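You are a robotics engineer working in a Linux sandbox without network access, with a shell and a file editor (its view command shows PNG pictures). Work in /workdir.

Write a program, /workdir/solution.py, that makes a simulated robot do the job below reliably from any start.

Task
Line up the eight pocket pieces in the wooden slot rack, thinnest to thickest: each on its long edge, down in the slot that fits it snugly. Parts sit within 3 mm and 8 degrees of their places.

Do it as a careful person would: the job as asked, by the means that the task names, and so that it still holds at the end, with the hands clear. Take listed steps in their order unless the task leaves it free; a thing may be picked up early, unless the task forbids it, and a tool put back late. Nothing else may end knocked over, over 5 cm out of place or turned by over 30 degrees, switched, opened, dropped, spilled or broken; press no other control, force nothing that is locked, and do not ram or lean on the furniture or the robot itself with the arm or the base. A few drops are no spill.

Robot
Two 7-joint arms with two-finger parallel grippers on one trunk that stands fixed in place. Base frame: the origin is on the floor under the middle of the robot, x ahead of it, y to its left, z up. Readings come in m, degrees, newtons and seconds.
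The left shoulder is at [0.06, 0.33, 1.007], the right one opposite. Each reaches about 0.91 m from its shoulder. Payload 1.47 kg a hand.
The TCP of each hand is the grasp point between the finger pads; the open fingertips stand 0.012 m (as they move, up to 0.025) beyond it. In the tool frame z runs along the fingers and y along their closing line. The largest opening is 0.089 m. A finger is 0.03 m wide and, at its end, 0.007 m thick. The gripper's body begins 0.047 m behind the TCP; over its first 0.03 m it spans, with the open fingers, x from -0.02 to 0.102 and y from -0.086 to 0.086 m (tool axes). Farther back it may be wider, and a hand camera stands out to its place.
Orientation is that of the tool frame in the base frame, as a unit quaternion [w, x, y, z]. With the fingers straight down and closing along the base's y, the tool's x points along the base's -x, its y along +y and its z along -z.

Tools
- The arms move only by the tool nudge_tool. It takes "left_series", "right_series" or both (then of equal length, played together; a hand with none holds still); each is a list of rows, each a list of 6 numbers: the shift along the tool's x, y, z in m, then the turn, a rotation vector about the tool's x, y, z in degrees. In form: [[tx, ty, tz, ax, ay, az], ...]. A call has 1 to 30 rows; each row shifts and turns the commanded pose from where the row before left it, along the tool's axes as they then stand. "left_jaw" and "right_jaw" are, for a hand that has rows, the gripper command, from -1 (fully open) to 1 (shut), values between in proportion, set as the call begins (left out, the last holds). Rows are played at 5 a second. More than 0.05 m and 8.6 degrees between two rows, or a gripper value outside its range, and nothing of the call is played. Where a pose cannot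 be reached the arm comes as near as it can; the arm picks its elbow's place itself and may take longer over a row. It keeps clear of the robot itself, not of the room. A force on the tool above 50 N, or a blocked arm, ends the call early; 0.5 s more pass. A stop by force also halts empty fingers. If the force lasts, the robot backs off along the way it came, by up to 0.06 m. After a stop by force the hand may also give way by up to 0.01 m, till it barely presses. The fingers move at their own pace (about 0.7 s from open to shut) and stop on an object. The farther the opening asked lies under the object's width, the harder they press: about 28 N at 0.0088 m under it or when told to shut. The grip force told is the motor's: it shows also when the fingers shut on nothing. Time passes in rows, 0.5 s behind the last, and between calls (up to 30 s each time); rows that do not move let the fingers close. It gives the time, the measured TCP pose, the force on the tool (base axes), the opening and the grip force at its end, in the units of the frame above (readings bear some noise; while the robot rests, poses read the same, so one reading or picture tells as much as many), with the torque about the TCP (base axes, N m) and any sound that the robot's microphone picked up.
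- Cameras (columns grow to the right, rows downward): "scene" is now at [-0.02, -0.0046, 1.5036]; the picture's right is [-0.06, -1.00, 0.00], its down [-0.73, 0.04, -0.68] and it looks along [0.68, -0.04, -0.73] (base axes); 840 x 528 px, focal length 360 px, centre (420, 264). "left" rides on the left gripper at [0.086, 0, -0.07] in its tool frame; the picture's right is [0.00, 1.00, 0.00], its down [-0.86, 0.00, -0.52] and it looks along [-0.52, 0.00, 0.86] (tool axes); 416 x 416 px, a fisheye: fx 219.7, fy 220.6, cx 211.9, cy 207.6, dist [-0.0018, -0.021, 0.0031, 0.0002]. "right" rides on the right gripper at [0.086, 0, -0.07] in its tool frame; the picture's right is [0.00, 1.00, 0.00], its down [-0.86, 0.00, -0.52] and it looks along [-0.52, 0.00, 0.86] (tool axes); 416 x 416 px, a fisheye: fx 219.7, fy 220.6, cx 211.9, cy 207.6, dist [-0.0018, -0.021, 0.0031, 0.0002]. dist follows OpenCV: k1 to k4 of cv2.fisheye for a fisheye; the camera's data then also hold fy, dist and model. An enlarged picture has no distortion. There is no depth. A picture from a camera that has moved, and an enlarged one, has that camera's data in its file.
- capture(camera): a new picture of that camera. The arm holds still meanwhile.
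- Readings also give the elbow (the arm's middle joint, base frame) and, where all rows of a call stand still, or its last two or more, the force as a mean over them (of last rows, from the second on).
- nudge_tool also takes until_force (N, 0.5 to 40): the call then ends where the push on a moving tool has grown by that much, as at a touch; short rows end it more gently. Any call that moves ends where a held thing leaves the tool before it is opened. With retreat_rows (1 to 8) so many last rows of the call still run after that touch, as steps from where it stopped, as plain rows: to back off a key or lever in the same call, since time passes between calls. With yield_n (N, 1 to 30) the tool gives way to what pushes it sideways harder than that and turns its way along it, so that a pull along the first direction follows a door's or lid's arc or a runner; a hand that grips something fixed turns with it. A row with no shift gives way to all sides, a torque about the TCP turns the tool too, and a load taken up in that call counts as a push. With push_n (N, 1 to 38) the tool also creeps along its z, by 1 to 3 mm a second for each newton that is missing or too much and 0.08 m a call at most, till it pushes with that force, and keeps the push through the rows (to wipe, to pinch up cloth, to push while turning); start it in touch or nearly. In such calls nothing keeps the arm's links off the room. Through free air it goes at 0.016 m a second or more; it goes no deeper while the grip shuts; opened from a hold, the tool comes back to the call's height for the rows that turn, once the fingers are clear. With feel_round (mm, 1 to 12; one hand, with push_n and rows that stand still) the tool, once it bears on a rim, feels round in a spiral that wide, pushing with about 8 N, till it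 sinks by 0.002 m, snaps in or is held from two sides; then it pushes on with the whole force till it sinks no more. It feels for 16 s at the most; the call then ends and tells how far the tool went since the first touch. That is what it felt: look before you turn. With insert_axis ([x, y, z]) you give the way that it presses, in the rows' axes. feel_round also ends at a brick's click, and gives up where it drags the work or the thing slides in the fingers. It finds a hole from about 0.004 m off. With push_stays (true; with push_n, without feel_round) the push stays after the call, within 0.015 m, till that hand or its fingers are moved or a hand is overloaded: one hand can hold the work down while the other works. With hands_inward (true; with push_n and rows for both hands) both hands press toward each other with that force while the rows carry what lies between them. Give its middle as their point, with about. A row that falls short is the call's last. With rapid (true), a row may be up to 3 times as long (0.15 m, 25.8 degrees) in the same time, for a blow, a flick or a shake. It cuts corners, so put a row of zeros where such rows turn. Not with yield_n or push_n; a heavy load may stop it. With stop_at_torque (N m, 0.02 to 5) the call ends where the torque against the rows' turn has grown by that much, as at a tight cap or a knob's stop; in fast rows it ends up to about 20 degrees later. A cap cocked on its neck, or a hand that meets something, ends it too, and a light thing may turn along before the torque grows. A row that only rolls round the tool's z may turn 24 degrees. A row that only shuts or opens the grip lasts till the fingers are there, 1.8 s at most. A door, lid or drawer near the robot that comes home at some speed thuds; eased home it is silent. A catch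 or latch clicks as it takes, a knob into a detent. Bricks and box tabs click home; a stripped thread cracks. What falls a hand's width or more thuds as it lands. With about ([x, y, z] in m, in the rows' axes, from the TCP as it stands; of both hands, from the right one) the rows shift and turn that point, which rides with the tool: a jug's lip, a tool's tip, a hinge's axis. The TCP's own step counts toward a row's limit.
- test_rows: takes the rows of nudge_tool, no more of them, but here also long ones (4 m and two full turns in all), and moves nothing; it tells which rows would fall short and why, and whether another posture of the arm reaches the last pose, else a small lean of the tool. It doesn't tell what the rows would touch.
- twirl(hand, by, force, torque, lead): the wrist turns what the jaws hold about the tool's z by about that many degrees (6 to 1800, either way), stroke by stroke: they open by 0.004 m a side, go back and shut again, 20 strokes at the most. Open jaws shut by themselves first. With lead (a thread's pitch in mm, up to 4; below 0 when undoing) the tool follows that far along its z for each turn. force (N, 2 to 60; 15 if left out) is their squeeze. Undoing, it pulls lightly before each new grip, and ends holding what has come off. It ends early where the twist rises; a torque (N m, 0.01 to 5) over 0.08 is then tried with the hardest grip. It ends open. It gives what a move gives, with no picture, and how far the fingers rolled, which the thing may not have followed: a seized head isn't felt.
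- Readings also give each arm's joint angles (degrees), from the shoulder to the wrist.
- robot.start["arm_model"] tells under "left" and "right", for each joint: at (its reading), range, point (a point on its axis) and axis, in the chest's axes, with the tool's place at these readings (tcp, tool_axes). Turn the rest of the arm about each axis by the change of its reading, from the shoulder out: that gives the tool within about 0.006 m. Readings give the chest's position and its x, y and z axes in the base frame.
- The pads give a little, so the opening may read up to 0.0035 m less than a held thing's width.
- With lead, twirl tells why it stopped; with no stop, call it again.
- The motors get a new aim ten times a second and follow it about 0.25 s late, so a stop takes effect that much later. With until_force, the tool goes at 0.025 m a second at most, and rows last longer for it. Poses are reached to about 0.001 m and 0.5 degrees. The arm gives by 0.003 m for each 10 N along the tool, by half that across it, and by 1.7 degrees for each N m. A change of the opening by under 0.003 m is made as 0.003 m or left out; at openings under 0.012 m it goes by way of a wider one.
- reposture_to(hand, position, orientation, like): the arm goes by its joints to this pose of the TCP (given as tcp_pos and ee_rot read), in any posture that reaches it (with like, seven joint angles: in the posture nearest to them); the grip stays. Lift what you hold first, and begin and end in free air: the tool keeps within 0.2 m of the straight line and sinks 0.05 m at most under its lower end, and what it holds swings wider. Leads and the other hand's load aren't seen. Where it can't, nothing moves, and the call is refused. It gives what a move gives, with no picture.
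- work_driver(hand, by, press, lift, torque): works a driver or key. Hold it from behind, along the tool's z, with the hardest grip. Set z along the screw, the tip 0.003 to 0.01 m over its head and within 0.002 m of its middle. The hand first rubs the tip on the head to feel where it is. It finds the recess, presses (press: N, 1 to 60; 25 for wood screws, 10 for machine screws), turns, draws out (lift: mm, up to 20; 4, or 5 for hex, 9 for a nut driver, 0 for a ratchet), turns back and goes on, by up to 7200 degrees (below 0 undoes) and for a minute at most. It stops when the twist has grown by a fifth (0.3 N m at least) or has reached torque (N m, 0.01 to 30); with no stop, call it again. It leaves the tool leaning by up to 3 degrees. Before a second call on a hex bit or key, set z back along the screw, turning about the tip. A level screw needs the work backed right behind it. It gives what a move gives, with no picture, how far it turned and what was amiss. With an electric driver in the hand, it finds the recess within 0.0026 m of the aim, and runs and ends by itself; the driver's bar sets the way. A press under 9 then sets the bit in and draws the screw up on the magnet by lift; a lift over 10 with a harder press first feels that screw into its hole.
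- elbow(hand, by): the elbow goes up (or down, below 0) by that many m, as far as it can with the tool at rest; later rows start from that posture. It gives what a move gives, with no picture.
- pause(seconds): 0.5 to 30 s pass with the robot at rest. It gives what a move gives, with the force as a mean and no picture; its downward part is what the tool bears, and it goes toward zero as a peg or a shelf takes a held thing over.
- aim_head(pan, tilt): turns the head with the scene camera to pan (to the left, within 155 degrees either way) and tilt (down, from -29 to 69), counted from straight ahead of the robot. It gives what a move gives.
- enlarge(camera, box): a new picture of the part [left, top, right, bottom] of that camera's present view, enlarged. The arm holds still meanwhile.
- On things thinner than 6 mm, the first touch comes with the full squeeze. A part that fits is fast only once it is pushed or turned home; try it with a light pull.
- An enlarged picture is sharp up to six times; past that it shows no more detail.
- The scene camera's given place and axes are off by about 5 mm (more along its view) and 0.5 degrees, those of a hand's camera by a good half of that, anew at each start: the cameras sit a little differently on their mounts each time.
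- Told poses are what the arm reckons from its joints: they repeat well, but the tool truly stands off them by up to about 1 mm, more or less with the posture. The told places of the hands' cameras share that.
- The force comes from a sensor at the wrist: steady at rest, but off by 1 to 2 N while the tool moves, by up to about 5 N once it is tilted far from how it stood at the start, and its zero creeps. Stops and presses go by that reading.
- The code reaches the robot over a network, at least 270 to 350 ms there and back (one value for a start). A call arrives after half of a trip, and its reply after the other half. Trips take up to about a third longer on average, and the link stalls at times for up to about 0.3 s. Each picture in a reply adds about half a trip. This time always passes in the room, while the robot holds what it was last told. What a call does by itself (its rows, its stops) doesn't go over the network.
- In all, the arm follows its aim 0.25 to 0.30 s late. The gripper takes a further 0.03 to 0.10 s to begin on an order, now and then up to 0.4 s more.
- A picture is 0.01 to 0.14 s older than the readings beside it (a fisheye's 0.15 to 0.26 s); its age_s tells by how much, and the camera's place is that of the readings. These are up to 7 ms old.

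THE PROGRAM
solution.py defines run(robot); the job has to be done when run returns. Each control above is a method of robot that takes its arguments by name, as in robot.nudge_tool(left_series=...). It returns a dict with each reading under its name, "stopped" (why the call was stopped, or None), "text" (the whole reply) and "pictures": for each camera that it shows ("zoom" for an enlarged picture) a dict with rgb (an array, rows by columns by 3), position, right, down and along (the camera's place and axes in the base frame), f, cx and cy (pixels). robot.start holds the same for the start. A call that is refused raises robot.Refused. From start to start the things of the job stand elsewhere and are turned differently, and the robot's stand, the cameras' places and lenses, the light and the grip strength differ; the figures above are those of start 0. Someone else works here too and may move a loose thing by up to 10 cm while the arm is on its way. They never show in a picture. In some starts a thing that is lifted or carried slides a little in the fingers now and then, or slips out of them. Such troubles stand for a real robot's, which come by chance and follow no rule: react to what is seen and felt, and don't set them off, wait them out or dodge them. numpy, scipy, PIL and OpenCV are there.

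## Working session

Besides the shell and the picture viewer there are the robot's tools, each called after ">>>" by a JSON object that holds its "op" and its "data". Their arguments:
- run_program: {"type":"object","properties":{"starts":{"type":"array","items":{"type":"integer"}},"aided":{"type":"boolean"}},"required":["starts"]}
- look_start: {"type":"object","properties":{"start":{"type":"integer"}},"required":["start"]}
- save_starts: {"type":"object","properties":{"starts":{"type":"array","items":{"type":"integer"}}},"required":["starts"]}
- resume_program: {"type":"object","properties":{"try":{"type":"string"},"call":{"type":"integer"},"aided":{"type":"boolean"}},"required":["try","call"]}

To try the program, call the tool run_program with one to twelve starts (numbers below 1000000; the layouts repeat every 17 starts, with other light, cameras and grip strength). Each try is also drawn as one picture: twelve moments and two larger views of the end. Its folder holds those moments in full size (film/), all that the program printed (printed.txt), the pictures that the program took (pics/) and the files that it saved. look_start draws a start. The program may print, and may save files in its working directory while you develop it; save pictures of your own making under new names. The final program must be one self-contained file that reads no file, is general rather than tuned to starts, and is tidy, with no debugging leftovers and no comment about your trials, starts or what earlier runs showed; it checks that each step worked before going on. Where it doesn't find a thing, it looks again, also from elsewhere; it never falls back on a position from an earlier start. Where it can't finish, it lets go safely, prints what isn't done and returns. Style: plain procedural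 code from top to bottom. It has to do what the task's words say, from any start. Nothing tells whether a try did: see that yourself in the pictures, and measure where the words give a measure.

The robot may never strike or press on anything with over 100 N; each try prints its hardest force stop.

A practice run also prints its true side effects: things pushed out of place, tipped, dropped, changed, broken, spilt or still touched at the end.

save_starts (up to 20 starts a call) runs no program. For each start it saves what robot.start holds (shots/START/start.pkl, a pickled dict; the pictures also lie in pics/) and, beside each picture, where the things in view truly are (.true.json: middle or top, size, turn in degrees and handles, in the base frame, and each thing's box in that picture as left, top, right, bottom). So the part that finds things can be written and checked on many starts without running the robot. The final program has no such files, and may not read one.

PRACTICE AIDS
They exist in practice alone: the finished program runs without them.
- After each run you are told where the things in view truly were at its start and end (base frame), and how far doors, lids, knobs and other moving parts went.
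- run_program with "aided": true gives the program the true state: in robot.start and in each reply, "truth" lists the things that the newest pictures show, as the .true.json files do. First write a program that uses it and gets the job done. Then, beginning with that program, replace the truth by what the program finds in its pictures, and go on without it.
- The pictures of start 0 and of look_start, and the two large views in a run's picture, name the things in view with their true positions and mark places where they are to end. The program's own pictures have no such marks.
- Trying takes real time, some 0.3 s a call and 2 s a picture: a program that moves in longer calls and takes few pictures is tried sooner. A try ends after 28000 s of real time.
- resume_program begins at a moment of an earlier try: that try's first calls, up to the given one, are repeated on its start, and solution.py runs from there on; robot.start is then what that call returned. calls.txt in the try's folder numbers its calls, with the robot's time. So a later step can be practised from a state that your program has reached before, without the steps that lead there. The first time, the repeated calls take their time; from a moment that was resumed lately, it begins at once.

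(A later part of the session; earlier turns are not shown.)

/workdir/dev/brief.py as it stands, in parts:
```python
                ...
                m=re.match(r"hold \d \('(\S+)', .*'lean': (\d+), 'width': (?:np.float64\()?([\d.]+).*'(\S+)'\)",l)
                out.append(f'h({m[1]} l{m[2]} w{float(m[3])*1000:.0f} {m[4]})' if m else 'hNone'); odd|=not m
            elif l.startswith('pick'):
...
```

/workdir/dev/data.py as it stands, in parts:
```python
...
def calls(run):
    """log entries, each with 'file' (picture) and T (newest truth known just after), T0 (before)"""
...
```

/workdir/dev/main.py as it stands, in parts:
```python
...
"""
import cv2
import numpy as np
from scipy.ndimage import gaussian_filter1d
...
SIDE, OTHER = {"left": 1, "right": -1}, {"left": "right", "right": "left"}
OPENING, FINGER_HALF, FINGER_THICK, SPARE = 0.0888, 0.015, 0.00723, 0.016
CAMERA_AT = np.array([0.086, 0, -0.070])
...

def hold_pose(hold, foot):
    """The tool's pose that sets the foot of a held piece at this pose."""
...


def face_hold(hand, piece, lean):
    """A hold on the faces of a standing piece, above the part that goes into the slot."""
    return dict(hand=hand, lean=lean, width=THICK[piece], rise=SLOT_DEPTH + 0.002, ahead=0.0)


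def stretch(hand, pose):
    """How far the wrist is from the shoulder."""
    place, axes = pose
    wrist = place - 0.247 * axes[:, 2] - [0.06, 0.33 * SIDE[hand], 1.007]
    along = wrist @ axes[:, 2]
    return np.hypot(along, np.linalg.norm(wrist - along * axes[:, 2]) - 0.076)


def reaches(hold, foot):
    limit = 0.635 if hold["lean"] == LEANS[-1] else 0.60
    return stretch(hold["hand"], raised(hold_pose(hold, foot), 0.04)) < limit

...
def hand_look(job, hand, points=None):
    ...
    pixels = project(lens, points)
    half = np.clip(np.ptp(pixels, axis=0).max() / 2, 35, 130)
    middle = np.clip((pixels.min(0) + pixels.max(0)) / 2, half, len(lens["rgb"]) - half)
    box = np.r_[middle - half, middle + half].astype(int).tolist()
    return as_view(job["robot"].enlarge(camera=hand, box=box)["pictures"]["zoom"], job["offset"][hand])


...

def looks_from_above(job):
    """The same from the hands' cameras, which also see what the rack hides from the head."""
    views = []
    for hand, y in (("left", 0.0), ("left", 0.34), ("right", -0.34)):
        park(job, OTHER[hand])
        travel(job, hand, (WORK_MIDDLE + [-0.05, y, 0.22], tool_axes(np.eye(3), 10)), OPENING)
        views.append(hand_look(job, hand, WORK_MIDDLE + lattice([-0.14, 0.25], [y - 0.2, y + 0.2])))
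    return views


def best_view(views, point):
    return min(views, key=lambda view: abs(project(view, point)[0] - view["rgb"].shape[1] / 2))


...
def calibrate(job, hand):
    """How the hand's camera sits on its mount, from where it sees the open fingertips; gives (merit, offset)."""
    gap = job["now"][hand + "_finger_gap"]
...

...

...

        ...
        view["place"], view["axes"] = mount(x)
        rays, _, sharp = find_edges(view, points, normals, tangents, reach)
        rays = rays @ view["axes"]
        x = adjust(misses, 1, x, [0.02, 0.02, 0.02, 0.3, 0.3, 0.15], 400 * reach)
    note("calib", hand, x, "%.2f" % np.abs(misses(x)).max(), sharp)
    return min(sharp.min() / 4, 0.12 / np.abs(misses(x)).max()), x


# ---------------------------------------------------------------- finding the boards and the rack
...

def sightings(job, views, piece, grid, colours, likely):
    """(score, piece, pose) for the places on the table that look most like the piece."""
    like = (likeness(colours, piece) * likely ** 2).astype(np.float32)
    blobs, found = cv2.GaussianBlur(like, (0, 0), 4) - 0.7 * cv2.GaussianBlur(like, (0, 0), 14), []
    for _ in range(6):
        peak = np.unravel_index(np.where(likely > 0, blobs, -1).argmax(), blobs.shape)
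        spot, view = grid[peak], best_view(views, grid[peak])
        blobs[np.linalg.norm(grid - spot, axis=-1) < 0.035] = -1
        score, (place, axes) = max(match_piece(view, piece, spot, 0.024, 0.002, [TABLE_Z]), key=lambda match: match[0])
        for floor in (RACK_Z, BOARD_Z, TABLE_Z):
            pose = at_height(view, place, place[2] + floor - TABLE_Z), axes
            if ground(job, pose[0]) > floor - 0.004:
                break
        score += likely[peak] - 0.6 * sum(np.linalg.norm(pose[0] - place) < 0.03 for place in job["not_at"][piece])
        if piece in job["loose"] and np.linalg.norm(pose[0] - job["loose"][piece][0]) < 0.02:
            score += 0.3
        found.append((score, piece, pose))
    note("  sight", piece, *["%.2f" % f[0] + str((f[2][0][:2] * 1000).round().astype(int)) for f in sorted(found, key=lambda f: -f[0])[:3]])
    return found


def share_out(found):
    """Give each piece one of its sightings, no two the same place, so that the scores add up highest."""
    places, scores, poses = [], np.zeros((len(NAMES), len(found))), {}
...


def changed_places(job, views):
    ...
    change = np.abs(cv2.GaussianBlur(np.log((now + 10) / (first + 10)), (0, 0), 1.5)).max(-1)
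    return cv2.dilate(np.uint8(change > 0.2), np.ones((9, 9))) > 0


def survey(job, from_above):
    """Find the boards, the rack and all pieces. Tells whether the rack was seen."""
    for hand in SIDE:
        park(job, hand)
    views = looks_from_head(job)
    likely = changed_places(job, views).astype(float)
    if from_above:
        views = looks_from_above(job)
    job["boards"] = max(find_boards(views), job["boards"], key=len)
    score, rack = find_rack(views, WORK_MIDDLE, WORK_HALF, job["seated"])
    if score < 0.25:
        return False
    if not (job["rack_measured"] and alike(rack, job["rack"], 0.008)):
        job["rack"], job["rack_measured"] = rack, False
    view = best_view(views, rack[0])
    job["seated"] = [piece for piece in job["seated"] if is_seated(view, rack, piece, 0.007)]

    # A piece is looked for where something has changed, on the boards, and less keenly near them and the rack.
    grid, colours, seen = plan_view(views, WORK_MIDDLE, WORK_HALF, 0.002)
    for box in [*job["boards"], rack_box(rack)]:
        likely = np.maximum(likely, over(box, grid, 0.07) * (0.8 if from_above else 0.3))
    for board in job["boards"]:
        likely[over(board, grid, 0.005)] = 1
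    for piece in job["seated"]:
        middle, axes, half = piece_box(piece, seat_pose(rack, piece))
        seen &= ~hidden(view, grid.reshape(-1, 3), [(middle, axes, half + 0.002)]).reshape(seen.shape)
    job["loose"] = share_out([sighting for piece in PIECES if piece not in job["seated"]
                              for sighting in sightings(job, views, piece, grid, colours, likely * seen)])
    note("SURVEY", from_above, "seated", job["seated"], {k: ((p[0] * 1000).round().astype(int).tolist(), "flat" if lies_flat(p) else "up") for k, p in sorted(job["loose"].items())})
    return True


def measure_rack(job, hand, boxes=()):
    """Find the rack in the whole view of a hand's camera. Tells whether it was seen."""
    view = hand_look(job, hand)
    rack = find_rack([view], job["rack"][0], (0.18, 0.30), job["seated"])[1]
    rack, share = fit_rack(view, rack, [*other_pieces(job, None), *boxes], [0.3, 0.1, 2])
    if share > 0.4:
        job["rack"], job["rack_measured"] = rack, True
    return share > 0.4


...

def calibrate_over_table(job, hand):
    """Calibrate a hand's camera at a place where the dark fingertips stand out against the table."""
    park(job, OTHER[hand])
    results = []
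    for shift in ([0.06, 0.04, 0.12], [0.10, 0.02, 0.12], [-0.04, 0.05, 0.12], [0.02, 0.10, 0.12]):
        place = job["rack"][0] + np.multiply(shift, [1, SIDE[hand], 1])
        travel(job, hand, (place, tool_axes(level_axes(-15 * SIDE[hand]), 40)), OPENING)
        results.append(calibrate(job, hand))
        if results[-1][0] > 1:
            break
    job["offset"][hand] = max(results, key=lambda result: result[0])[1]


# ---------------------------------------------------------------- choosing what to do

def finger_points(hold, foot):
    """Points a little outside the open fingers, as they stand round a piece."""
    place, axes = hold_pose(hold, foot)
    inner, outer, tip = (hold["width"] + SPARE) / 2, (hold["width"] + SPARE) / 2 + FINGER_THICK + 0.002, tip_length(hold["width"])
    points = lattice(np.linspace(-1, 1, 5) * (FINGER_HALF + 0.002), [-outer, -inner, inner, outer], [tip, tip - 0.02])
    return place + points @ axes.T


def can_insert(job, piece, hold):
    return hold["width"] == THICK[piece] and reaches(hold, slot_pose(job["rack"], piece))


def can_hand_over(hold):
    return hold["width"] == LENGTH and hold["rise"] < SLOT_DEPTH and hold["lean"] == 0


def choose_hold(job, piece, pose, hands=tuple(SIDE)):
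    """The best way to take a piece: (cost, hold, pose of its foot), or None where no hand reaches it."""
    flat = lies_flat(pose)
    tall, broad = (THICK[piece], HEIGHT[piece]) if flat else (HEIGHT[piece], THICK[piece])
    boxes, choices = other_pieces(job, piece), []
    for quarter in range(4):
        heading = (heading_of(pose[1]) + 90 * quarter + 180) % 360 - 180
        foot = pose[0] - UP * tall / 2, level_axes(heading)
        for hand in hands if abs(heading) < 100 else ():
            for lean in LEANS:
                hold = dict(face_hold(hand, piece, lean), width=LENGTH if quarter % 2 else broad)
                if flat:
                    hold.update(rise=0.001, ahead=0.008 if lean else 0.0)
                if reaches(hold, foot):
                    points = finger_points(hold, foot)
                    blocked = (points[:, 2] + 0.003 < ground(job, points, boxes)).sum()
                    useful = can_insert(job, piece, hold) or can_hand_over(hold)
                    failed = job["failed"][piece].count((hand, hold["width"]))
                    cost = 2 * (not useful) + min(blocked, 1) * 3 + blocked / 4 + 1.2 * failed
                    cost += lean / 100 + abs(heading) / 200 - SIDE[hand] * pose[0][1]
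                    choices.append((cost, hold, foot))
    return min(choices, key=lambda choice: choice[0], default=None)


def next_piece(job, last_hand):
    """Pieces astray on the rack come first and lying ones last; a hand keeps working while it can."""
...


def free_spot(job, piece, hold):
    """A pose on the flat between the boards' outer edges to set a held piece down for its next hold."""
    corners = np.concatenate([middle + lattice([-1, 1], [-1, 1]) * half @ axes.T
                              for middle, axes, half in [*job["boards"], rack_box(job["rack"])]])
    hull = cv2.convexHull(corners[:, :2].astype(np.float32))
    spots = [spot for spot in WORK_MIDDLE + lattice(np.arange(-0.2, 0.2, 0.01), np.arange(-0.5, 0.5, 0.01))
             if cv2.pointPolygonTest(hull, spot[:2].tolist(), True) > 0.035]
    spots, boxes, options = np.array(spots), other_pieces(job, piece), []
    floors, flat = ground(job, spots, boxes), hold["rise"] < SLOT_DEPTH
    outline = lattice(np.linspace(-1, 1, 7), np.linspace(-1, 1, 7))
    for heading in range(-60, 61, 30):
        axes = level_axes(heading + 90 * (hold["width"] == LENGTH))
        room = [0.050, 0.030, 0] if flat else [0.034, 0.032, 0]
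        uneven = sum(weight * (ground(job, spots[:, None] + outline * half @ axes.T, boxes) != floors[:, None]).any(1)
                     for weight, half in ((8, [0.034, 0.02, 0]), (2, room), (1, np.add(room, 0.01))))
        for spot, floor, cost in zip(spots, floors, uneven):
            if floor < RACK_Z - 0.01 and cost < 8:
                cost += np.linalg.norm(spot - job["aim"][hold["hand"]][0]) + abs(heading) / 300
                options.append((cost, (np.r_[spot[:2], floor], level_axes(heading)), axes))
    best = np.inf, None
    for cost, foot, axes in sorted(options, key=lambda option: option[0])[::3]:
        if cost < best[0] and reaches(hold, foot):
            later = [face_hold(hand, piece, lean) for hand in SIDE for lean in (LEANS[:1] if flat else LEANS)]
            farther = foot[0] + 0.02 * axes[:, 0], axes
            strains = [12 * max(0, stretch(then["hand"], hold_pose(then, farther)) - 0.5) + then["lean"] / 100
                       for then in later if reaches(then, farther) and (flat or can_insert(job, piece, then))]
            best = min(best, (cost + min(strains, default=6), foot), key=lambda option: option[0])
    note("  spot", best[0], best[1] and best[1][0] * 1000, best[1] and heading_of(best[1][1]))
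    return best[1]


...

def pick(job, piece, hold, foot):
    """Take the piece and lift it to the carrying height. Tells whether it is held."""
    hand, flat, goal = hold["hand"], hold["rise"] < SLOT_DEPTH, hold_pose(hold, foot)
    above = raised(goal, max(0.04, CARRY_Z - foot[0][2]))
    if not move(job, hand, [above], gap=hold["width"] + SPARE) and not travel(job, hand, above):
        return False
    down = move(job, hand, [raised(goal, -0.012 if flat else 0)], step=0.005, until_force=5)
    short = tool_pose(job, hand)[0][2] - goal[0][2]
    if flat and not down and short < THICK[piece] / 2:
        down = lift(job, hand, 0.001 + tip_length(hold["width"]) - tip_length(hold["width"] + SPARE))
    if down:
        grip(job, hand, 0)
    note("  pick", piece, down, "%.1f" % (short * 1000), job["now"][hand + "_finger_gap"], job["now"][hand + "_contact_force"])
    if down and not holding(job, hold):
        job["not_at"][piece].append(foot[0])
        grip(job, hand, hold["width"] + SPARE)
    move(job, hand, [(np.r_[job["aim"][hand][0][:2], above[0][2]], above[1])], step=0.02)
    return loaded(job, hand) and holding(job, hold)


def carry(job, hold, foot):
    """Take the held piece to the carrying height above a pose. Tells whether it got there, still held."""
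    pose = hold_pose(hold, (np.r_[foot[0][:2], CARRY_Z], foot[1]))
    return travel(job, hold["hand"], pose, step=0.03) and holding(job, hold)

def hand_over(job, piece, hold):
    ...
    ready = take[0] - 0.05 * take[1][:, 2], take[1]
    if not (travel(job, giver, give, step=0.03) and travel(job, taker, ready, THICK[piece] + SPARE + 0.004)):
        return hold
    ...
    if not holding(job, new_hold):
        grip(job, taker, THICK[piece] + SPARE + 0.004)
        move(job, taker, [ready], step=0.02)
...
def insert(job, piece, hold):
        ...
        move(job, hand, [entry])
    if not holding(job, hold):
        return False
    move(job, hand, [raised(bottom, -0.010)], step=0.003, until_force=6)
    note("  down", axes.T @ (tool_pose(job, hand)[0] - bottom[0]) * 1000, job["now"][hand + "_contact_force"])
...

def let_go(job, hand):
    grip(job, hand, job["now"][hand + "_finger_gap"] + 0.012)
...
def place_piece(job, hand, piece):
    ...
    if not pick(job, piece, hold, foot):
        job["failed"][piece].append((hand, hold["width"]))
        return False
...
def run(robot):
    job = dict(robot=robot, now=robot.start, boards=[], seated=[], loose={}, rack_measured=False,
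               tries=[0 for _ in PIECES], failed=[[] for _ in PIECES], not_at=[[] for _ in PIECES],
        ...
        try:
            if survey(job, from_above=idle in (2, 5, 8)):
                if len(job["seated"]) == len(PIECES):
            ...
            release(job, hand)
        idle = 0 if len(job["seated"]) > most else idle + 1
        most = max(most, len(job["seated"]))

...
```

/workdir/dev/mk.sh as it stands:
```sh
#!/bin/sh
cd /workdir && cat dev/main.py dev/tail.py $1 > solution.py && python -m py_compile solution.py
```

```bash
cd /workdir/dev && python - <<'E'
from data import *
np.set_printoptions(precision=1,suppress=True)
for r,a,b,h in (('015_start3',136,143,'left'),('013_start21',44,49,'left')):
    L=calls('/workdir/runs/'+r)
    for l in L[a:b]:
        o=l['out']
        if h+'_tcp_pos' in o:
            T=l['T']; 
            print(l['n'],l['call'],{k:(v if 'series' not in k else len(v)) for k,v in l['args'].items() if k!='insert_axis'},np.array(o[h+'_tcp_pos'])*1000,o[h+'_contact_force'],o[h+'_finger_gap'],o['clock'],(o['stopped'] or '')[:40],T.get('slot rack',{}).get('centre'),T.get('slot rack',{}).get('yaw'))
E
python brief.py 015_start1 015_start2
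```

```text
137 nudge_tool {'left_series': 4} [614.6 210.  834.4] [0.4, -0.5, -0.7] 0.0099 311.6  [0.6, 0.103, 0.775] -93.0
138 nudge_tool {'left_series': 1} [613.5 211.  835.8] [0.6, -0.2, -0.4] 0.0099 312.7  [0.6, 0.103, 0.775] -93.0
139 nudge_tool {'left_series': 11, 'until_force': 6} [614.3 211.7 827.2] [0.7, 0.0, 0.2] 0.0099 314.9 stopped in row 7 (left hand): the force  [0.6, 0.103, 0.775] -93.0
140 nudge_tool {'left_series': 1, 'push_n': 10, 'feel_round': 4} [610.9 209.  815.1] [5.6, 8.1, 7.4] 0.0099 333.2  [0.599, 0.103, 0.775] -93.0
141 nudge_tool {'left_series': 1, 'left_jaw': 0.5067567567567568} [610.9 209.3 815.2] [0.6, -0.2, 0.3] 0.0219 335.0  [0.599, 0.103, 0.775] -93.0
142 nudge_tool {'left_series': 3} [605.9 200.2 868.9] [0.5, -0.2, -0.2] 0.0219 336.5  [0.599, 0.103, 0.775] -93.0
45 nudge_tool {'left_series': 9, 'until_force': 6} [663.4  33.3 826. ] [0.1, -2.4, 0.7] 0.0161 96.1 stopped in row 6 (left hand): the force  None None
46 nudge_tool {'left_series': 1, 'push_n': 10, 'feel_round': 4} [660.5  31.9 825.1] [11.7, 1.5, 5.1] 0.0161 113.6  None None
47 nudge_tool {'left_series': 1, 'left_jaw': 0.36936936936936937} [660.6  31.8 825.2] [-0.2, 0.2, 0.1] 0.0279 115.2  None None
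48 nudge_tool {'left_series': 4} [652.   25.9 876.9] [0.0, 0.2, 0.2] 0.0279 116.8  None None
== 015_start1
S1 shift [-9.78 2.65 0. ]
[15]1 left t=40 m(1.00,0.65 603,318,783 u163) m(1.00,0.91 603,318,783 u163) h(-0.23 l0 w10 -17) p(T 0.3 9.9) DROP S1
[30]1 left t=70 m(1.00,0.98 557,69,798 f166) m(1.00,0.82 556,68,798 f166) h(0.31 l0 w58 76) p(T -4.8 58.0) spot 0.2 [590. 310. 768.] 0.0 ABOVE1
[55]4 left t=135
[72]7 left t=174
[88]6 right t=201
[108]5 right t=238 m(0.95,0.43 590,-353,782 u172) m(0.99,0.45 589,-353,782 u172) h(-0.31 l0 w18 -8) p(T -0.5 17.9) DROP S3
[123]3 left t=260 m(0.91,0.20 497,247,783 u-1) m(0.86,0.11 498,247,783 u-2) h(-0.24 l0 w14 -2) p(T 0.3 14.0) DROP S3
[138]5 right t=296
[153]2 right t=334 m(0.96,0.70 587,-263,782 u173) m(1.00,0.62 587,-262,782 u172) h(-0.22 l0 w12 -8) p(T -0.1 12.0) DROP S3 shift [ 6.24 -1.5 0. ]
[170]7 left t=374
[172]2 right t=379 m(0.98,0.53 551,-148,799 f165) m(1.00,0.91 551,-151,799 f165) h(0.22 l0 w58 75) p(T -1.5 58.0) spot 0.1 [ 550. -280. 768.] 0.0 S3
[192]7 left t=420
[194]0 right t=434
[211]2 right t=466 m(1.00,0.49 553,-280,774 f90) m(0.99,0.31 553,-280,774 f90) h(-0.28 l0 w58 -0) p(T -3.2 58.0) pass 0.058 0.012 [-0.4 d[ 1.73 -0.46 1.76]
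[235]1 left t=518 m(1.00,0.94 589,312,773 f90) m(1.00,0.74 589,311,773 f90) h(-0.31 l0 w58 0) p(T -2.7 58.0) pass 0.058 0.0099 [-0. d[ 0.67 0.25 15.13] F[-2.27 -1.96 3.51]T/O NA right [-3.3 -4. -5.1]
[260]3 left t=590 m(0.91,0.00 493,221,767 f-2) m(0.98,0.70 497,223,775 f-1) h(0.22 l0 w58 89) p(T -3.0 58.0) pass 0.058 0.014 [-0.5 d[ 0.58 -0.33 1.57] S7
[291]7 left t=654 S7
[298]7 left t=675 NA left [ 1.3 0.6 -3.9] ABOVE1
[313]5 left t=714
[316]6 right t=738 m(0.78,-0.00 502,-193,809 u167) S1
[325]4 right t=755
[327]3 right t=772
[329]0 right t=775
[331]6 left t=778
[335]7 left t=788
[337]2 right t=790
[341]1 right t=800 S7
[348]7 left t=808 ABOVE1
[362]0 right t=847
[364]4 right t=868 m(0.62,0.00 508,-154,800 f167) S1
[371]5 left t=877
[373]6 left t=896
[375]4 right t=898
[379]3 right t=908
[381]2 right t=910
[383]1 right t=912
[385]7 left t=914 S7
[394]7 left t=932 ABOVE1
[408]5 left t=971
[411]6 left t=997
[413]1 right t=999
[417]0 right t=1011 m(0.43,0.32 493,-179,796 f167) S3
[424]4 right t=1020 NA right [3.56 0.08 2.37]
[427]3 right t=1038
[429]2 right t=1040
[431]0 right t=1042
[433]7 left t=1044 S7
[442]7 left t=1061 S7
[449]7 left t=1083
== 015_start2
S1 shift [ -5.5 -15.05 0. ]
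[15]1 left t=41 m(1.00,0.57 591,375,783 u165) m(1.00,0.89 592,376,783 u166) h(-0.31 l0 w10 -14) p(T 1.1 10.0) d[ 0.8 -1.01 11.12] F[ 0.28 3.35 -0.84]
[33]3 left t=81 m(0.94,0.04 490,297,783 u1) m(1.00,0.10 492,297,783 u1) h(-0.29 l0 w14 1) p(T 0.4 14.0) DROP S1
[48]3 left t=108 m(0.99,-0.09 521,38,799 f175) m(0.97,0.38 526,35,799 f176) h(0.39 l0 w58 86) p(T -4.5 58.0) spot 0.1 [600. 140. 760.] 0.0 S1
[66]6 right t=156 m(1.00,0.38 506,-284,785 u10) m(0.98,0.52 506,-284,785 u10) h(-0.24 l0 w20 10) p(T 0.3 20.0) rack0.35 d[0.23 0.3 1.5 ]
[85]5 right t=199 m(0.87,0.67 607,-362,782 u-2) m(0.98,0.79 606,-363,782 u-3) h(-0.35 l0 w18 -3) p(T 0.5 18.0) DROP S2
[100]3 left t=224 m(0.98,0.17 600,138,767 f90) m(1.00,0.24 601,137,767 f90) h(-0.14 l0 w58 0) p(T -2.7 58.0) pass 0.058 0.014 [1.8, d[ 0.91 -0.22 2.74]
[127]4 left t=291 m(0.92,0.25 501,386,784 u176) m(0.99,0.50 503,387,784 u176) h(-0.36 l0 w16 -4) p(T 0.3 16.0) d[-0.14 0.17 12.39] F[-0.35 3.29 0.59]
[145]7 left t=331 m(0.89,0.43 580,286,782 u167) m(0.87,0.67 581,287,782 u168) h(-0.22 l0 w22 -12) p(T -0.1 22.0) DROP S4
[160]7 left t=357 m(1.00,0.38 524,211,771 f144) m(1.00,0.65 527,209,771 f144) h(2.26 l20 w58 54) p(T -0.9 58.4) spot 0.1 [590. 160. 760.] 0.0 S4
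[178]2 right t=403 m(0.97,0.67 595,-272,782 u-1) m(0.98,0.83 595,-272,782 u-1) h(2.17 l0 w58 89) p(T -0.1 58.0) DROP spot 0.1 [ 520. -280. 768.] 0.0 ABOVE1
[203]6 left t=466
[208]4 right t=490 m(0.60,-0.00 567,-118,807 u19) S2
[217]4 left t=507
[221]7 left t=527 m(1.00,0.67 589,158,771 f88) m(0.98,0.57 590,157,771 f88) h(-0.15 l0 w58 -2) p(T -2.7 58.4) pass 0.0584 0.022 [1.6 d[1.06 0.09 2.05]
[246]2 right t=578 m(0.96,0.69 521,-281,782 u90) m(0.96,0.63 521,-280,782 u90) h(1.72 l0 w58 0) p(T 0.7 58.0) spot 0.0 [ 560. -280. 768.] 0.0 S4
[263]0 right t=610
[281]5 right t=650 m(0.92,0.82 538,-280,777 f90) m(0.76,0.14 544,-282,782 u90) S5
[290]5 right t=663 m(0.92,0.81 538,-280,777 f90) m(0.75,0.13 544,-282,782 u90) S5
[299]2 right t=687 m(0.95,0.69 561,-280,782 u90) m(0.97,0.66 562,-280,782 u89) h(1.72 l0 w58 -1) p(T -1.5 58.0) spot 0.0 [ 600. -310. 768.] 0.0 ABOVE2
[323]6 left t=744 m(0.92,0.37 497,86,807 u17) m(0.99,0.49 494,84,795 u17) m(1.00,0.50 494,85,795 u18) h(0.00 l0 w20 18) p(T 0.0 20.0) rack0.51 rack0.59 rack0.60 rack0.59 spot 0.2 [590. 150. 760.] 0.0 S2
[359]3 right t=818 m(0.81,0.27 536,-31,798 u20) m(0.61,0.04 536,-13,803 f19) S2
[368]4 left t=846 m(0.94,0.51 522,7,799 u18) m(0.97,0.34 525,5,799 u18) h(0.09 l0 w16 18) p(F 4.6 32.4) ABOVE2
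[387]4 right t=896
[389]7 left t=909
[395]3 left t=924 m(0.59,0.40 403,0,767 f88) m(0.67,0.38 412,-9,775 u89) m(0.75,0.01 414,20,775 u89) S4
[406]6 left t=943 m(0.94,0.59 586,147,777 u-1) m(0.99,0.36 588,147,777 u-2) h(-0.14 l0 w20 -2) p(T -0.5 20.0) d[ 0.38 -0.98 10.69] F[-1.6 3.43 -0.68]
[422]5 right t=988 m(0.92,0.79 577,-310,777 f91) m(0.74,0.29 579,-309,777 f91) h(-0.30 l0 w58 1) p(T -3.3 58.0) pass 0.058 0.018 [0.8, d[ 0.18 -0. 9.5 ] F[ 2.71 2.74 -1.08]
[449]3 right t=1050 m(0.76,0.35 720,-386,775 u96) m(0.70,0.09 712,-379,767 f105) S6
[460]2 right t=1072
[475]3 right t=1112 S8
```

```bash
cd /workdir && grep "calib\|shift" runs/015_start2/notes.txt; grep -m14 "fit_rack" runs/015_start2/notes.txt; grep "seated? 7" runs/015_start1/notes.txt | head -8; grep "SURVEY\|sight 5" runs/015_start2/notes.txt | sed -n 5,14p | cut -c1-250; cd dev; cat > track.py <<'E'
from data import *
L=calls('/workdir/runs/'+sys.argv[1]); last={}
for l in L:
    for i in map(int,sys.argv[2:]):
        t=l['T'].get(NAMES[i])
        if t and t['centre'][2]<0.82 and (i not in last or np.linalg.norm(np.array(t['centre'])-last[i])>0.004):
            last[i]=np.array(t['centre']); print(l['n'],i,(last[i]*1000).astype(int),t['yaw'],t['tilt'])
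E
python track.py 015_start2 2 5
```

```text
[9] calib right [ 0.31 -0.8   2.12  0.01  0.03  0.11] 0.02 [9.44 6.27 6.99 6.45 6.45 9.09 7.87 6.63 4.18 4.18]
[13] calib left [-2.39  0.13  3.72  0.11  0.07  1.86] 0.08 [21.69 21.17 20.41 13.3  13.3  13.66 12.57 12.02  6.67  6.67]
[15] shift [ -5.5  -15.05   0.  ] [ 0.01  0.49 -2.39]
[15] fit_rack 1.00 [ 0.5   0.95 -0.03 -0.39  0.49] 48 48 208 208
[25] fit_rack 0.83 [ 3.54  2.26 -0.86  0.18 -0.01] 12 16 69 76
[76] fit_rack 0.35 [-4.12  1.   -0.47  0.4  -0.  ] 5 15 25 70
[78] fit_rack 0.93 [-0.59 -0.17 -2.57 -0.88 -0.04] 40 43 170 183
[80] fit_rack 0.90 [-0.01  0.02 -1.03  0.1   0.01] 12 15 72 72
[119] fit_rack 0.65 [ 0.19  0.1  -0.87  0.02  0.01] 9 15 50 72
[139] fit_rack 0.73 [ 0.33 -2.65  0.01 -0.56  0.  ] 6 9 35 44
[240] fit_rack 0.89 [-1.29  2.4  -0.08  0.02  0.  ] 3 3 14 18
[273] fit_rack 0.81 [ 2.3   0.77 -0.22  0.03  0.  ] 6 6 18 29
[336] fit_rack 0.51 [-3.97 -4.45  0.2  -0.4  -0.  ] 6 13 34 61
[338] fit_rack 0.72 [ 0.84  3.65  3.01 -0.5   0.5 ] 28 35 90 140
[340] fit_rack 0.59 [-0.87 -0.07 -0.15  0.11 -0.  ] 6 12 37 55
[342] fit_rack 0.71 [ 0.26  4.09  2.95 -0.1   0.48] 22 30 98 141
[344] fit_rack 0.60 [-0.93  0.09 -0.09 -0.08  0.  ] 6 12 38 55
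[88]   seated? 7 1.00 0.46 -1.8 [1.89 0.77 0.01] [ 1.41 -0.9  -0.62]
[123]   seated? 7 0.97 0.44 1.0 [2.63 0.86 0.  ] [-6.41 -1.22 -1.39]
[138]   seated? 7 0.98 0.44 1.1 [2.61 0.78 0.  ] [-6.89 -1.13 -1.31]
[168]   seated? 7 0.63 -0.04 -0.2 [ 1.63 -0.23  0.  ] [15.92 -0.62 -3.77]
[172]   seated? 7 0.96 0.51 -1.8 [1.45 0.8  0.  ] [ 0.08 -0.32 -0.99]
[192]   seated? 7 0.65 -0.03 -0.2 [-0.14 -0.04  0.  ] [15.84 -0.56 -3.79]
[194]   seated? 7 0.98 0.52 -1.5 [1.69 1.79 0.01] [ 0.25 -0.31 -0.92]
[291]   seated? 7 0.67 0.06 -0.1 [ 4.77 -0.32 -0.  ] [16.32 -0.21 -1.78]
[66]   sight 5 2.82[ 603 -367] 2.52[ 607 -367] 1.76[ 581 -365]
[66] SURVEY False seated [1] {0: ([512, -378, 781], 'up'), 2: ([592, -278, 782], 'up'), 3: ([597, 135, 775], 'up'), 4: ([506, 387, 784], 'up'), 5: ([603, -367, 783], 'up'), 6: ([503, -289, 785], 'up'), 7: ([584, 285, 782], 'up')}
[100]   sight 5 2.44[ 594 -300] 2.36[ 594 -298] 1.85[598 135]
[100] SURVEY False seated [1, 6] {0: ([512, -378, 781], 'up'), 2: ([592, -278, 782], 'up'), 3: ([597, 135, 775], 'up'), 4: ([506, 387, 784], 'up'), 5: ([594, -300, 777], 'flat'), 7: ([584, 285, 782], 'up')}
[160]   sight 5 2.74[ 594 -300] 2.66[ 594 -298] 2.03[529 209]
[160] SURVEY False seated [1, 6, 3, 4] {0: ([512, -378, 781], 'up'), 2: ([592, -278, 782], 'up'), 5: ([594, -300, 777], 'flat'), 7: ([526, 208, 774], 'up')}
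[178]   sight 5 2.74[ 594 -300] 2.66[ 594 -298] 2.11[594 157]
[178] SURVEY False seated [1, 6, 3, 4] {0: ([512, -378, 781], 'up'), 2: ([592, -278, 782], 'up'), 5: ([594, -300, 777], 'flat'), 7: ([590, 156, 774], 'up')}
[203]   sight 5 1.67[585 151] 1.65[595 155] 1.49[ 496 -281]
[203] SURVEY True seated [1] {0: ([504, -377, 781], 'up'), 2: ([730, 400, 774], 'up'), 3: ([408, 3, 775], 'up'), 4: ([567, -117, 806], 'up'), 5: ([496, -281, 777], 'flat'), 6: ([508, 62, 807], 'up'), 7: ([596, 151, 774], 'up')}
1 2 [ 595 -273  781] 89.0 0
1 5 [ 606 -362  782] -92.0 0
95 5 [ 596 -294  777] 82.0 90
189 2 [ 521 -280  782] 0.0 0
189 5 [ 498 -280  777] -68.0 90
256 2 [ 561 -279  782] 0.0 0
256 5 [ 539 -279  777] -9.0 90
309 2 [ 600 -308  782] 1.0 0
309 5 [ 578 -309  777] -6.0 90
444 5 [506  43 815] -72.0 179
445 5 [506  43 805] -72.0 179
446 5 [508  46 794] -71.0 179
471 2 [546 -64 814] 108.0 2
472 2 [547 -64 792] 108.0 2
```

```bash
cd /workdir && grep -h "calib" runs/01[0-5]*/notes.txt | sed 's/\[[ 0-9.]*\]$//' | cut -c1-80; cd dev; python - <<'E'
from data import *
from PIL import Image
L=calls('/workdir/runs/015_start2')
im=Image.new('RGB',(1248,624))
for k,n in enumerate((9,13)): im.paste(Image.open(L[n-1]['file']+'.png').resize((624,624)),(k*624,0))
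im.save('v.png')
E
```

```text
[9] calib left [ 1.42  1.45  0.55 -0.    0.01  0.22] 0.01888609263431977
[14] calib right [-0.02 -0.81  1.68  0.02 -0.01 -0.19] 0.011312762910004633
[9] calib left [ 1.43  1.45  0.54 -0.    0.01  0.22] 0.016950818662329142
[14] calib right [-0.03 -0.81  1.68  0.02 -0.01 -0.19] 0.008307402881243703
[9] calib left [-0.68 -0.03 -1.29 -0.   -0.01  0.07] 0.00804191534517902
[14] calib right [ 2.07 -0.59  6.18 -0.17  0.21  0.07] 0.4084670624161241
[16] calib right [ 2.48 -0.46  7.19 -0.18  0.24  0.13] 0.5580026323871103
[18] calib right [-0.44 -1.13  0.27  0.04  0.   -0.15] 0.04332817997714772
[9] calib right [-2.28  0.04 -2.4   0.08 -0.08  0.33] 0.35 
[11] calib right [-2.59 -0.14 -2.72  0.02 -0.03  0.3 ] 0.04 
[15] calib left [-1.52  1.97  0.7  -0.01 -0.02  0.01] 0.01 
[9] calib right [-0.09 -0.27  1.84 -0.02  0.06  0.05] 0.09 
[11] calib right [ 0.09 -0.17  1.82  0.02  0.01  0.06] 0.02 
[15] calib left [-1.29 -0.67 -3.18 -0.01 -0.05 -0.05] 0.03 
[9] calib right [ 0.27 -0.28  1.16 -0.    0.01 -0.05] 0.02 
[13] calib left [-0.31 -2.65 -4.89  0.01 -0.02 -0.02] 0.02 
[9] calib right [-0.01 -0.81  1.73  0.02 -0.02 -0.18] 0.01 
[13] calib left [1.39 1.56 0.65 0.03 0.02 0.2 ] 0.14 
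[15] calib left [1.33 1.49 0.64 0.01 0.03 0.19] 0.02 
[9] calib right [ 1.47 -1.8   2.19  0.02  0.01 -0.2 ] 0.01 
[13] calib left [-1.73 -2.35  5.05  0.06 -0.   -0.  ] 0.04 
[9] calib right [ 0.31 -0.8   2.12  0.01  0.03  0.11] 0.02 
[13] calib left [-2.39  0.13  3.72  0.11  0.07  1.86] 0.08 
[9] calib right [ 0.74 -0.12  0.37  0.04 -0.01  0.23] 0.12 
[13] calib left [ 0.09  0.04  0.91 -0.    0.01 -0.05] 0.01 
[9] calib right [ 2.09  1.88 -3.1  -0.04  0.02  0.1 ] 0.01 
[13] calib left [-0.2   1.36  4.22  0.07 -0.08  0.07] 0.14 
[15] calib left [-0.16  1.11  4.38 -0.09 -0.13  0.1 ] 0.25 
[17] calib left [-0.36  1.23  4.2  -0.01 -0.01  0.06] 0.01 
```

View /workdir/dev/v.png

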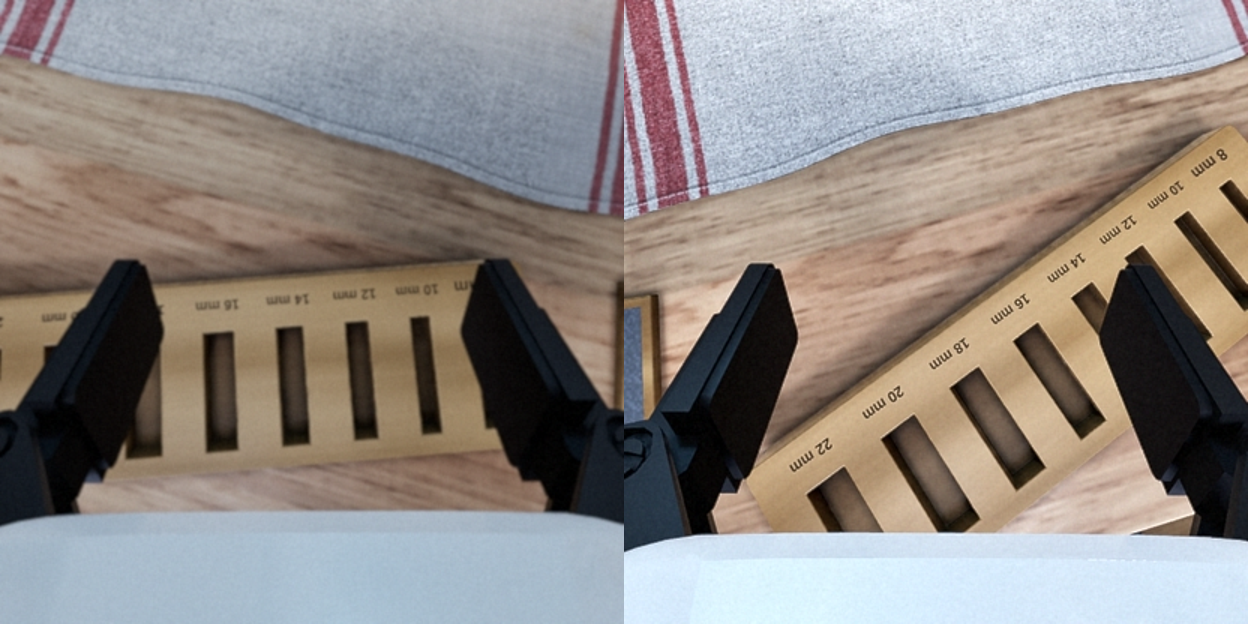

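```bash
cd /workdir && cp dev/main.py dev/main_v3.py && python - <<'E'
s=open('dev/main.py').read()
def rep(a,b):
    global s
    assert s.count(a)==1,(s.count(a),a)
    s=s.replace(a,b)
def between(a,b,new):
    global s
    i=s.index(a); j=s.index(b,i); s=s[:i]+new+s[j:]
rep("import cv2\n","from itertools import combinations, product\n\nimport cv2\n")
rep("OPENING, FINGER_HALF, FINGER_THICK, SPARE = 0.0888, 0.015, 0.00723, 0.016","OPENING, FINGER_HALF, FINGER_THICK = 0.0888, 0.015, 0.00723")
between("def hold_pose(","def stretch(",'''def face_hold(hand, piece, lean):
    """A hold on the faces of a standing piece, above the part that goes into the slot.

    A low hold reaches down to the ground instead. The fingers may stand aside, and open by the spare."""
    return dict(hand=hand, lean=lean, width=THICK[piece], low=False, flat=False, aside=0.0, spare=0.016)


def hold_pose(hold, foot):
    """The tool's pose that sets the foot of a held piece at this pose."""
    axes, lean = tool_axes(foot[1], hold["lean"]), np.radians(hold["lean"])
    ahead, rise = (0.012 * np.sin(lean), 0.001) if hold["low"] else (0, SLOT_DEPTH + 0.002)
    tip = [ahead + hold["aside"], 0, rise + FINGER_HALF * np.sin(lean)]
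    return foot[0] + foot[1] @ tip - tip_length(hold["width"]) * axes[:, 2], axes


''')
rep('''    half = np.clip(np.ptp(pixels, axis=0).max() / 2, 35, 130)
    middle = np.clip((pixels.min(0) + pixels.max(0)) / 2, half, len(lens["rgb"]) - half)
''','''    half = np.clip(np.ptp(pixels, axis=0).max() / 2, 35, 105)
    middle = np.clip((pixels.min(0) + pixels.max(0)) / 2, 40 + half, len(lens["rgb"]) - 40 - half)
''')
between("def looks_from_above(","def best_view(",'''def looks_from_above(job):
    """The same from the hands' cameras, which also see what the rack hides from the head."""
    x, views = np.mean([board[0][0] for board in job["boards"]] or WORK_MIDDLE[0]), []
    for hand, y in (("left", 0.0), ("left", 0.33), ("right", -0.33)):
        park(job, OTHER[hand])
        travel(job, hand, (np.array([x - 0.04, y, TABLE_Z + 0.27]), tool_axes(np.eye(3), 10)), OPENING)
        views.append(hand_look(job, hand, lattice([x - 0.17, x + 0.2], [y - 0.19, y + 0.19], [TABLE_Z])))
    return views


''')
rep("from where it sees the open fingertips; gives (merit, offset).","from where it sees the open fingertips; gives its offset.")
rep('''        rays, _, sharp = find_edges(view, points, normals, tangents, reach)
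        rays = rays @ view["axes"]
''','''        rays = find_edges(view, points, normals, tangents, reach)[0] @ view["axes"]
''')
rep('''np.abs(misses(x)).max(), sharp)
    return min(sharp.min() / 4, 0.12 / np.abs(misses(x)).max()), x
''','''np.abs(misses(x)).max())
    return x
''')
between("def calibrate_over_table(","# -----",'''def calibrate_over_table(job, hand):
    """Calibrate a hand's camera with the fingertips before different backgrounds, till two results agree."""
    park(job, OTHER[hand])
    (mouth, axes), offsets, pairs = slot_pose(job["rack"], 4), [], []
    for x, y in ((0.08, 0.03), (0.10, 0.05), (0.07, 0.08), (0.09, 0.0), (-0.08, 0.05)):
        travel(job, hand, (mouth + axes @ [x, y * SIDE[hand], 0.12], tool_axes(axes, 40)), OPENING)
        offsets.append(calibrate(job, hand))
        pairs = [(np.linalg.norm((a - b) * [1, 1, 1, 2, 2, 2]), (a + b) / 2) for a, b in combinations(offsets, 2)]
        if any(difference < 0.4 for difference, _ in pairs):
            break
    job["offset"][hand] = min(pairs, key=lambda pair: pair[0])[1]


''')
between("def sightings(","def share_out(",'''def sightings(job, views, piece, grid, colours, likely):
    """(score, piece, pose) for the places on the table that look most like the piece, and where it last was."""
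    like = (likeness(colours, piece) * likely ** 2).astype(np.float32)
    blobs = cv2.GaussianBlur(like, (0, 0), 4) - 0.7 * cv2.GaussianBlur(like, (0, 0), 14)
    last = job["loose"].get(piece)
    found = [(1.9, last)] if last else []
    for _ in range(6):
        peak = np.unravel_index(np.where(likely > 0, blobs, -1).argmax(), blobs.shape)
        spot, view = grid[peak], best_view(views, grid[peak])
        blobs[np.linalg.norm(grid - spot, axis=-1) < 0.035] = -1
        score, (place, axes) = max(match_piece(view, piece, spot, 0.024, 0.002, [TABLE_Z]), key=lambda match: match[0])
        for floor in (RACK_Z, BOARD_Z, TABLE_Z):
            pose = at_height(view, place, place[2] + floor - TABLE_Z), axes
            if ground(job, pose[0]) > floor - 0.004:
                break
        stayed = last is not None and np.linalg.norm(pose[0] - last[0]) < 0.02
        found.append((score + likely[peak] + 0.3 * stayed, pose))
    note("  sight", piece, *["%.2f" % f[0] + str((f[1][0][:2] * 1000).round().astype(int)) for f in sorted(found, key=lambda f: -f[0])[:3]])
    return [(score - 0.6 * sum(np.linalg.norm(pose[0] - place) < 0.03 for place in job["not_at"][piece]), piece, pose)
            for score, pose in found]


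''')
rep("    return cv2.dilate(np.uint8(change > 0.2), np.ones((9, 9))) > 0\n","    return cv2.blur(np.float32(change > 0.2), (13, 13)) > 0.07\n")
between("def survey(","def measure_rack(",'''def survey(job, from_above):
    """Find the boards, the rack and all pieces. Tells whether the rack was seen."""
    for hand in SIDE:
        park(job, hand)
    head = looks_from_head(job)
    views = looks_from_above(job) if from_above else head
    job["boards"] = max(find_boards(head), job["boards"], find_boards(views) if from_above else [], key=len)
    score, rack = find_rack(head, WORK_MIDDLE, WORK_HALF, job["seated"])
    if score < 0.25 and from_above:
        score, rack = find_rack(views, WORK_MIDDLE, WORK_HALF, job["seated"])
    if score < 0.25:
        return False

    # A piece that no longer shows in its slot counts as loose again.
    view, before = best_view(head, rack[0]), job["rack"] or rack
    if not (job["rack_measured"] and alike(rack, before, 0.008)):
        job["rack"], job["rack_measured"] = rack, False
    for piece in list(job["seated"]):
        if not (is_seated(view, rack, piece, 0.007) or is_seated(view, before, piece, 0.007)):
            job["seated"].remove(piece)
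            job["loose"][piece] = seat_pose(job["rack"], piece)

    # Loose pieces are looked for on the boards and where something has changed; from above, also round about.
    grid, colours, seen = plan_view(views, WORK_MIDDLE, WORK_HALF, 0.002)
    likely = changed_places(job, head).astype(float)
    if from_above:
        likely[over(rack_box(rack), grid, 0.06)] = 1
    for board in job["boards"]:
        likely = np.max([likely, over(board, grid, 0.005), 0.3 * from_above * over(board, grid, 0.06)], axis=0)
    for piece in job["seated"]:
        middle, axes, half = piece_box(piece, seat_pose(rack, piece))
        seen &= ~hidden(views[0], grid.reshape(-1, 3), [(middle, axes, half + 0.002)]).reshape(seen.shape)
    job["loose"] = share_out([sighting for piece in PIECES if piece not in job["seated"]
                              for sighting in sightings(job, views, piece, grid, colours, likely * seen)])
    note("SURVEY", from_above, "seated", job["seated"], {k: ((p[0] * 1000).round().astype(int).tolist(), "flat" if lies_flat(p) else "up") for k, p in sorted(job["loose"].items())})
    return True


''')
between("def finger_points(","def next_piece(",'''def finger_points(hold, foot):
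    """Points round the room that the fingers take up as they come down and close."""
    place, axes = hold_pose(hold, foot)
    inner, tip = (hold["width"] + hold["spare"]) / 2, tip_length(hold["width"])
    across = np.outer([-1, 1], [hold["width"] / 2 - 0.002, inner, inner + FINGER_THICK + 0.002]).ravel()
    return place + lattice(np.linspace(-1, 1, 5) * (FINGER_HALF + 0.002), across, [tip, tip - 0.02]) @ axes.T


def can_insert(job, piece, hold):
    return not hold["low"] and not hold["aside"] and reaches(hold, slot_pose(job["rack"], piece))


def can_hand_over(hold):
    return hold["flat"] and hold["width"] == LENGTH and not hold["aside"] and not hold["lean"]


def kind_of(hold):
    return hold["hand"], hold["width"], hold["aside"]


def choose_hold(job, piece, pose, hands=tuple(SIDE)):
    """The best way to take a piece: (cost, hold, pose of its foot), or None where no hand reaches it."""
    flat = lies_flat(pose)
    tall, broad = (THICK[piece], HEIGHT[piece]) if flat else (HEIGHT[piece], THICK[piece])
    boxes, best = other_pieces(job, piece), (np.inf,)
    for aside, spare, quarter, hand, lean in product((0, -0.011, 0.011), (0.016, 0.008), range(4), hands, LEANS):
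        heading, by_ends = (heading_of(pose[1]) + 90 * quarter + 180) % 360 - 180, quarter % 2 == 1
        foot = pose[0] - UP * tall / 2, level_axes(heading)
        hold = dict(hand=hand, lean=lean, width=LENGTH if by_ends else broad, low=flat or by_ends, flat=flat,
                    aside=aside, spare=spare)
        cost = lean / 100 + abs(heading) / 200 - SIDE[hand] * pose[0][1] + 0.3 * (aside != 0) + 0.3 * (spare < 0.016)
        cost += 2 * (not (can_insert(job, piece, hold) or can_hand_over(hold)))
        cost += 1.2 * job["failed"][piece].count(kind_of(hold))
        if cost < best[0] and abs(heading) < 100 and reaches(hold, foot):
            points = finger_points(hold, foot)
            blocked = (points[:, 2] + 0.003 < ground(job, points, boxes)).sum()
            best = min(best, (cost + 3 * min(blocked, 1) + blocked / 4, hold, foot), key=lambda choice: choice[0])
    return best if best[0] < np.inf else None


''')
between("def free_spot(","# -----",'''def free_spot(job, piece, hold):
    """A pose on the boards or the table between them to set a held piece down for its next hold, or None."""
    corners = np.concatenate([middle + lattice([-1, 1], [-1, 1]) * half @ axes.T
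                              for middle, axes, half in [*job["boards"], rack_box(job["rack"])]])
    hull = cv2.convexHull(corners[:, :2].astype(np.float32))
    spots = np.array([spot for spot in WORK_MIDDLE + lattice(np.arange(-0.2, 0.2, 0.01), np.arange(-0.5, 0.5, 0.01))
                      if cv2.pointPolygonTest(hull, spot[:2].tolist(), True) > 0.035])
    boxes, outline, options = other_pieces(job, piece), lattice(np.linspace(-1, 1, 7), np.linspace(-1, 1, 7)), []
    floors, room = ground(job, spots, boxes), np.array([0.050 if hold["low"] else 0.034, 0.032, 0])
    for heading in range(-60, 61, 30):
        axes = level_axes((heading + 90 * (hold["width"] == LENGTH) + 90) % 180 - 90)
        uneven = sum(weight * (ground(job, spots[:, None] + outline * half @ axes.T, boxes) != floors[:, None]).any(1)
                     for weight, half in ((8, [0.034, 0.02, 0]), (2, room), (1, room + 0.01)))
        for spot, floor, cost in zip(spots, floors, uneven):
            if floor < RACK_Z - 0.01 and cost < 8:
                cost += np.linalg.norm(spot - job["aim"][hold["hand"]][0]) + abs(heading) / 300
                options.append((cost, (np.r_[spot[:2], floor], level_axes(heading)), axes))
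    later = [face_hold(hand, piece, lean) for hand in SIDE for lean in LEANS]
    later = [then for then in later if (then["lean"] == 0 if hold["flat"] else can_insert(job, piece, then))]
    best = np.inf, None
    for cost, foot, axes in sorted(options, key=lambda option: option[0])[::3]:
        if cost < best[0] and reaches(hold, foot):
            stretches = [stretch(then["hand"], hold_pose(then, (foot[0], axes))) for then in later]
            cost += 25 * max(0, min(stretches, default=0) - 0.54)
            best = min(best, (cost, foot), key=lambda option: option[0])
    note("  spot", best[0], best[1] and best[1][0] * 1000, best[1] and heading_of(best[1][1]))
    return best[1]


''')
between("def pick(","def carry(",'''def pick(job, piece, hold, foot):
    """Take the piece and lift it to the carrying height. Tells whether it is held."""
    hand, gap, goal = hold["hand"], hold["width"] + hold["spare"], hold_pose(hold, foot)
    above = raised(goal, max(0.04, CARRY_Z - foot[0][2]))
    if not move(job, hand, [above], gap=gap) and not travel(job, hand, above):
        return False
    down = move(job, hand, [raised(goal, -0.012 if hold["low"] else 0)], step=0.005, until_force=5)
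    short = tool_pose(job, hand)[0][2] - goal[0][2]
    if hold["low"] and not down and short < (THICK if hold["flat"] else HEIGHT)[piece] / 2:
        down = lift(job, hand, 0.001 + tip_length(hold["width"]) - tip_length(gap))
    if down:
        grip(job, hand, 0)
    note("  pick", piece, down, "%.1f" % (short * 1000), job["now"][hand + "_finger_gap"], job["now"][hand + "_contact_force"])
    if down and not holding(job, hold):
        job["not_at"][piece].append(foot[0])
        grip(job, hand, gap)
    move(job, hand, [(np.r_[job["aim"][hand][0][:2], above[0][2]], above[1])], step=0.02)
    return loaded(job, hand) and holding(job, hold)


''')
rep("travel(job, taker, ready, THICK[piece] + SPARE + 0.004)","travel(job, taker, ready, THICK[piece] + 0.02)")
rep("grip(job, taker, THICK[piece] + SPARE + 0.004)","grip(job, taker, THICK[piece] + 0.02)")
between('''    if not holding(job, hold):
        return False
    move(job, hand, [raised(bottom''',"def let_go(",'''
    def short():
        return tool_pose(job, hand)[0][2] - bottom[0][2]

    def on_rim():
        return holding(job, hold) and 0.007 < short() < SLOT_DEPTH + 0.010

    if holding(job, hold):
        move(job, hand, [raised(bottom, -0.010)], step=0.003, until_force=6)
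    note("  down", axes.T @ (tool_pose(job, hand)[0] - bottom[0]) * 1000, job["now"][hand + "_contact_force"])
    if on_rim():
        move(job, hand, [raised(bottom, -0.010)], step=0.003, until_force=10)
        note("  down", axes.T @ (tool_pose(job, hand)[0] - bottom[0]) * 1000, job["now"][hand + "_contact_force"])
    if on_rim():
        job["now"] = job["robot"].nudge_tool(**{hand + "_series": [[0] * 6]}, push_n=10, feel_round=4,
                                             insert_axis=(-bottom[1].T @ axes[:, 2]).tolist())
        job["aim"][hand] = tool_pose(job, hand)
        note("  FEEL", axes.T @ (tool_pose(job, hand)[0] - bottom[0]) * 1000, job["now"]["stopped"])
        if not job["now"]["stopped"]:
            move(job, hand, [raised(job["aim"][hand], -0.006)], step=0.002, until_force=2)
            note("  down", axes.T @ (tool_pose(job, hand)[0] - bottom[0]) * 1000, job["now"][hand + "_contact_force"])
    return holding(job, hold) and -0.007 < short() < 0.0085


''')
rep('''    carry(job, hold, foot)
    release(job, hold["hand"])
''','''    if carry(job, hold, foot):
        roll = [90 * hold["flat"], 0, 0]
        axes = foot[1] @ level_axes(90 * (hold["width"] == LENGTH)) @ turn(roll)
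        job["loose"][piece] = raised((foot[0], axes), (THICK if hold["flat"] else HEIGHT)[piece] / 2)
    release(job, hold["hand"])
''')
rep('''job["failed"][piece].append((hand, hold["width"]))''','''job["failed"][piece].append(kind_of(hold))''')
rep("boards=[], seated=[], loose={}, rack_measured=False,","boards=[], rack=None, rack_measured=False, seated=[], loose={},")
rep('''        idle = 0 if len(job["seated"]) > most else idle + 1
''','''        if len(job["seated"]) == most == len(PIECES):
            break
        idle = 0 if len(job["seated"]) > most else idle + 1
''')
rep("from_above=idle in (2, 5, 8)","from_above=idle in (3, 6, 9)")
open('dev/main.py','w').write(s)
E
grep -n "SPARE\|\"rise\"\|\"ahead\"" dev/main.py; sed -i "s/'lean': (\\\\d+), 'width': (?:np.float64\\\\()?(\[\\\\d.\]+).\*'/'lean': (\\\\d+), 'width': (?:np.float64\\\\()?([\\\\d.]+).*'/" dev/brief.py
python - <<'E'
s=open('/workdir/dev/brief.py').read()
s=s.replace("""w{float(m[3])*1000:.0f} {m[4]})' if m""","""w{float(m[3])*1000:.0f} {m[4]}{"" if "'aside': 0," in l else " aside"}{" tight" if "0.008}" in l else ""})' if m""".replace('''"'aside': 0,"''','ASIDE').replace('""','E_').replace('" aside"','A_').replace('" tight"','T_').replace('"0.008}"','TIGHT'))
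s="ASIDE=\"'aside': 0,\"; TIGHT='0.008}'; E_=''; A_=' aside'; T_=' tight'\n"+s
open('/workdir/dev/brief.py','w').write(s)
E
dev/mk.sh dev/inject.py && python dev/brief.py 015_start7 | head -5
```

```text
== 015_start7
S1 shift [-1.63 1.14 0. ]
[19]1 left t=44
[34]3 left t=73
[49]4 left t=99 m(0.97,0.41 578,307,784 u6) m(0.98,0.54 578,308,784 u6) h(-0.28 l0 w16 6 aside) p(T -0.2 16.0) DROP S2
```

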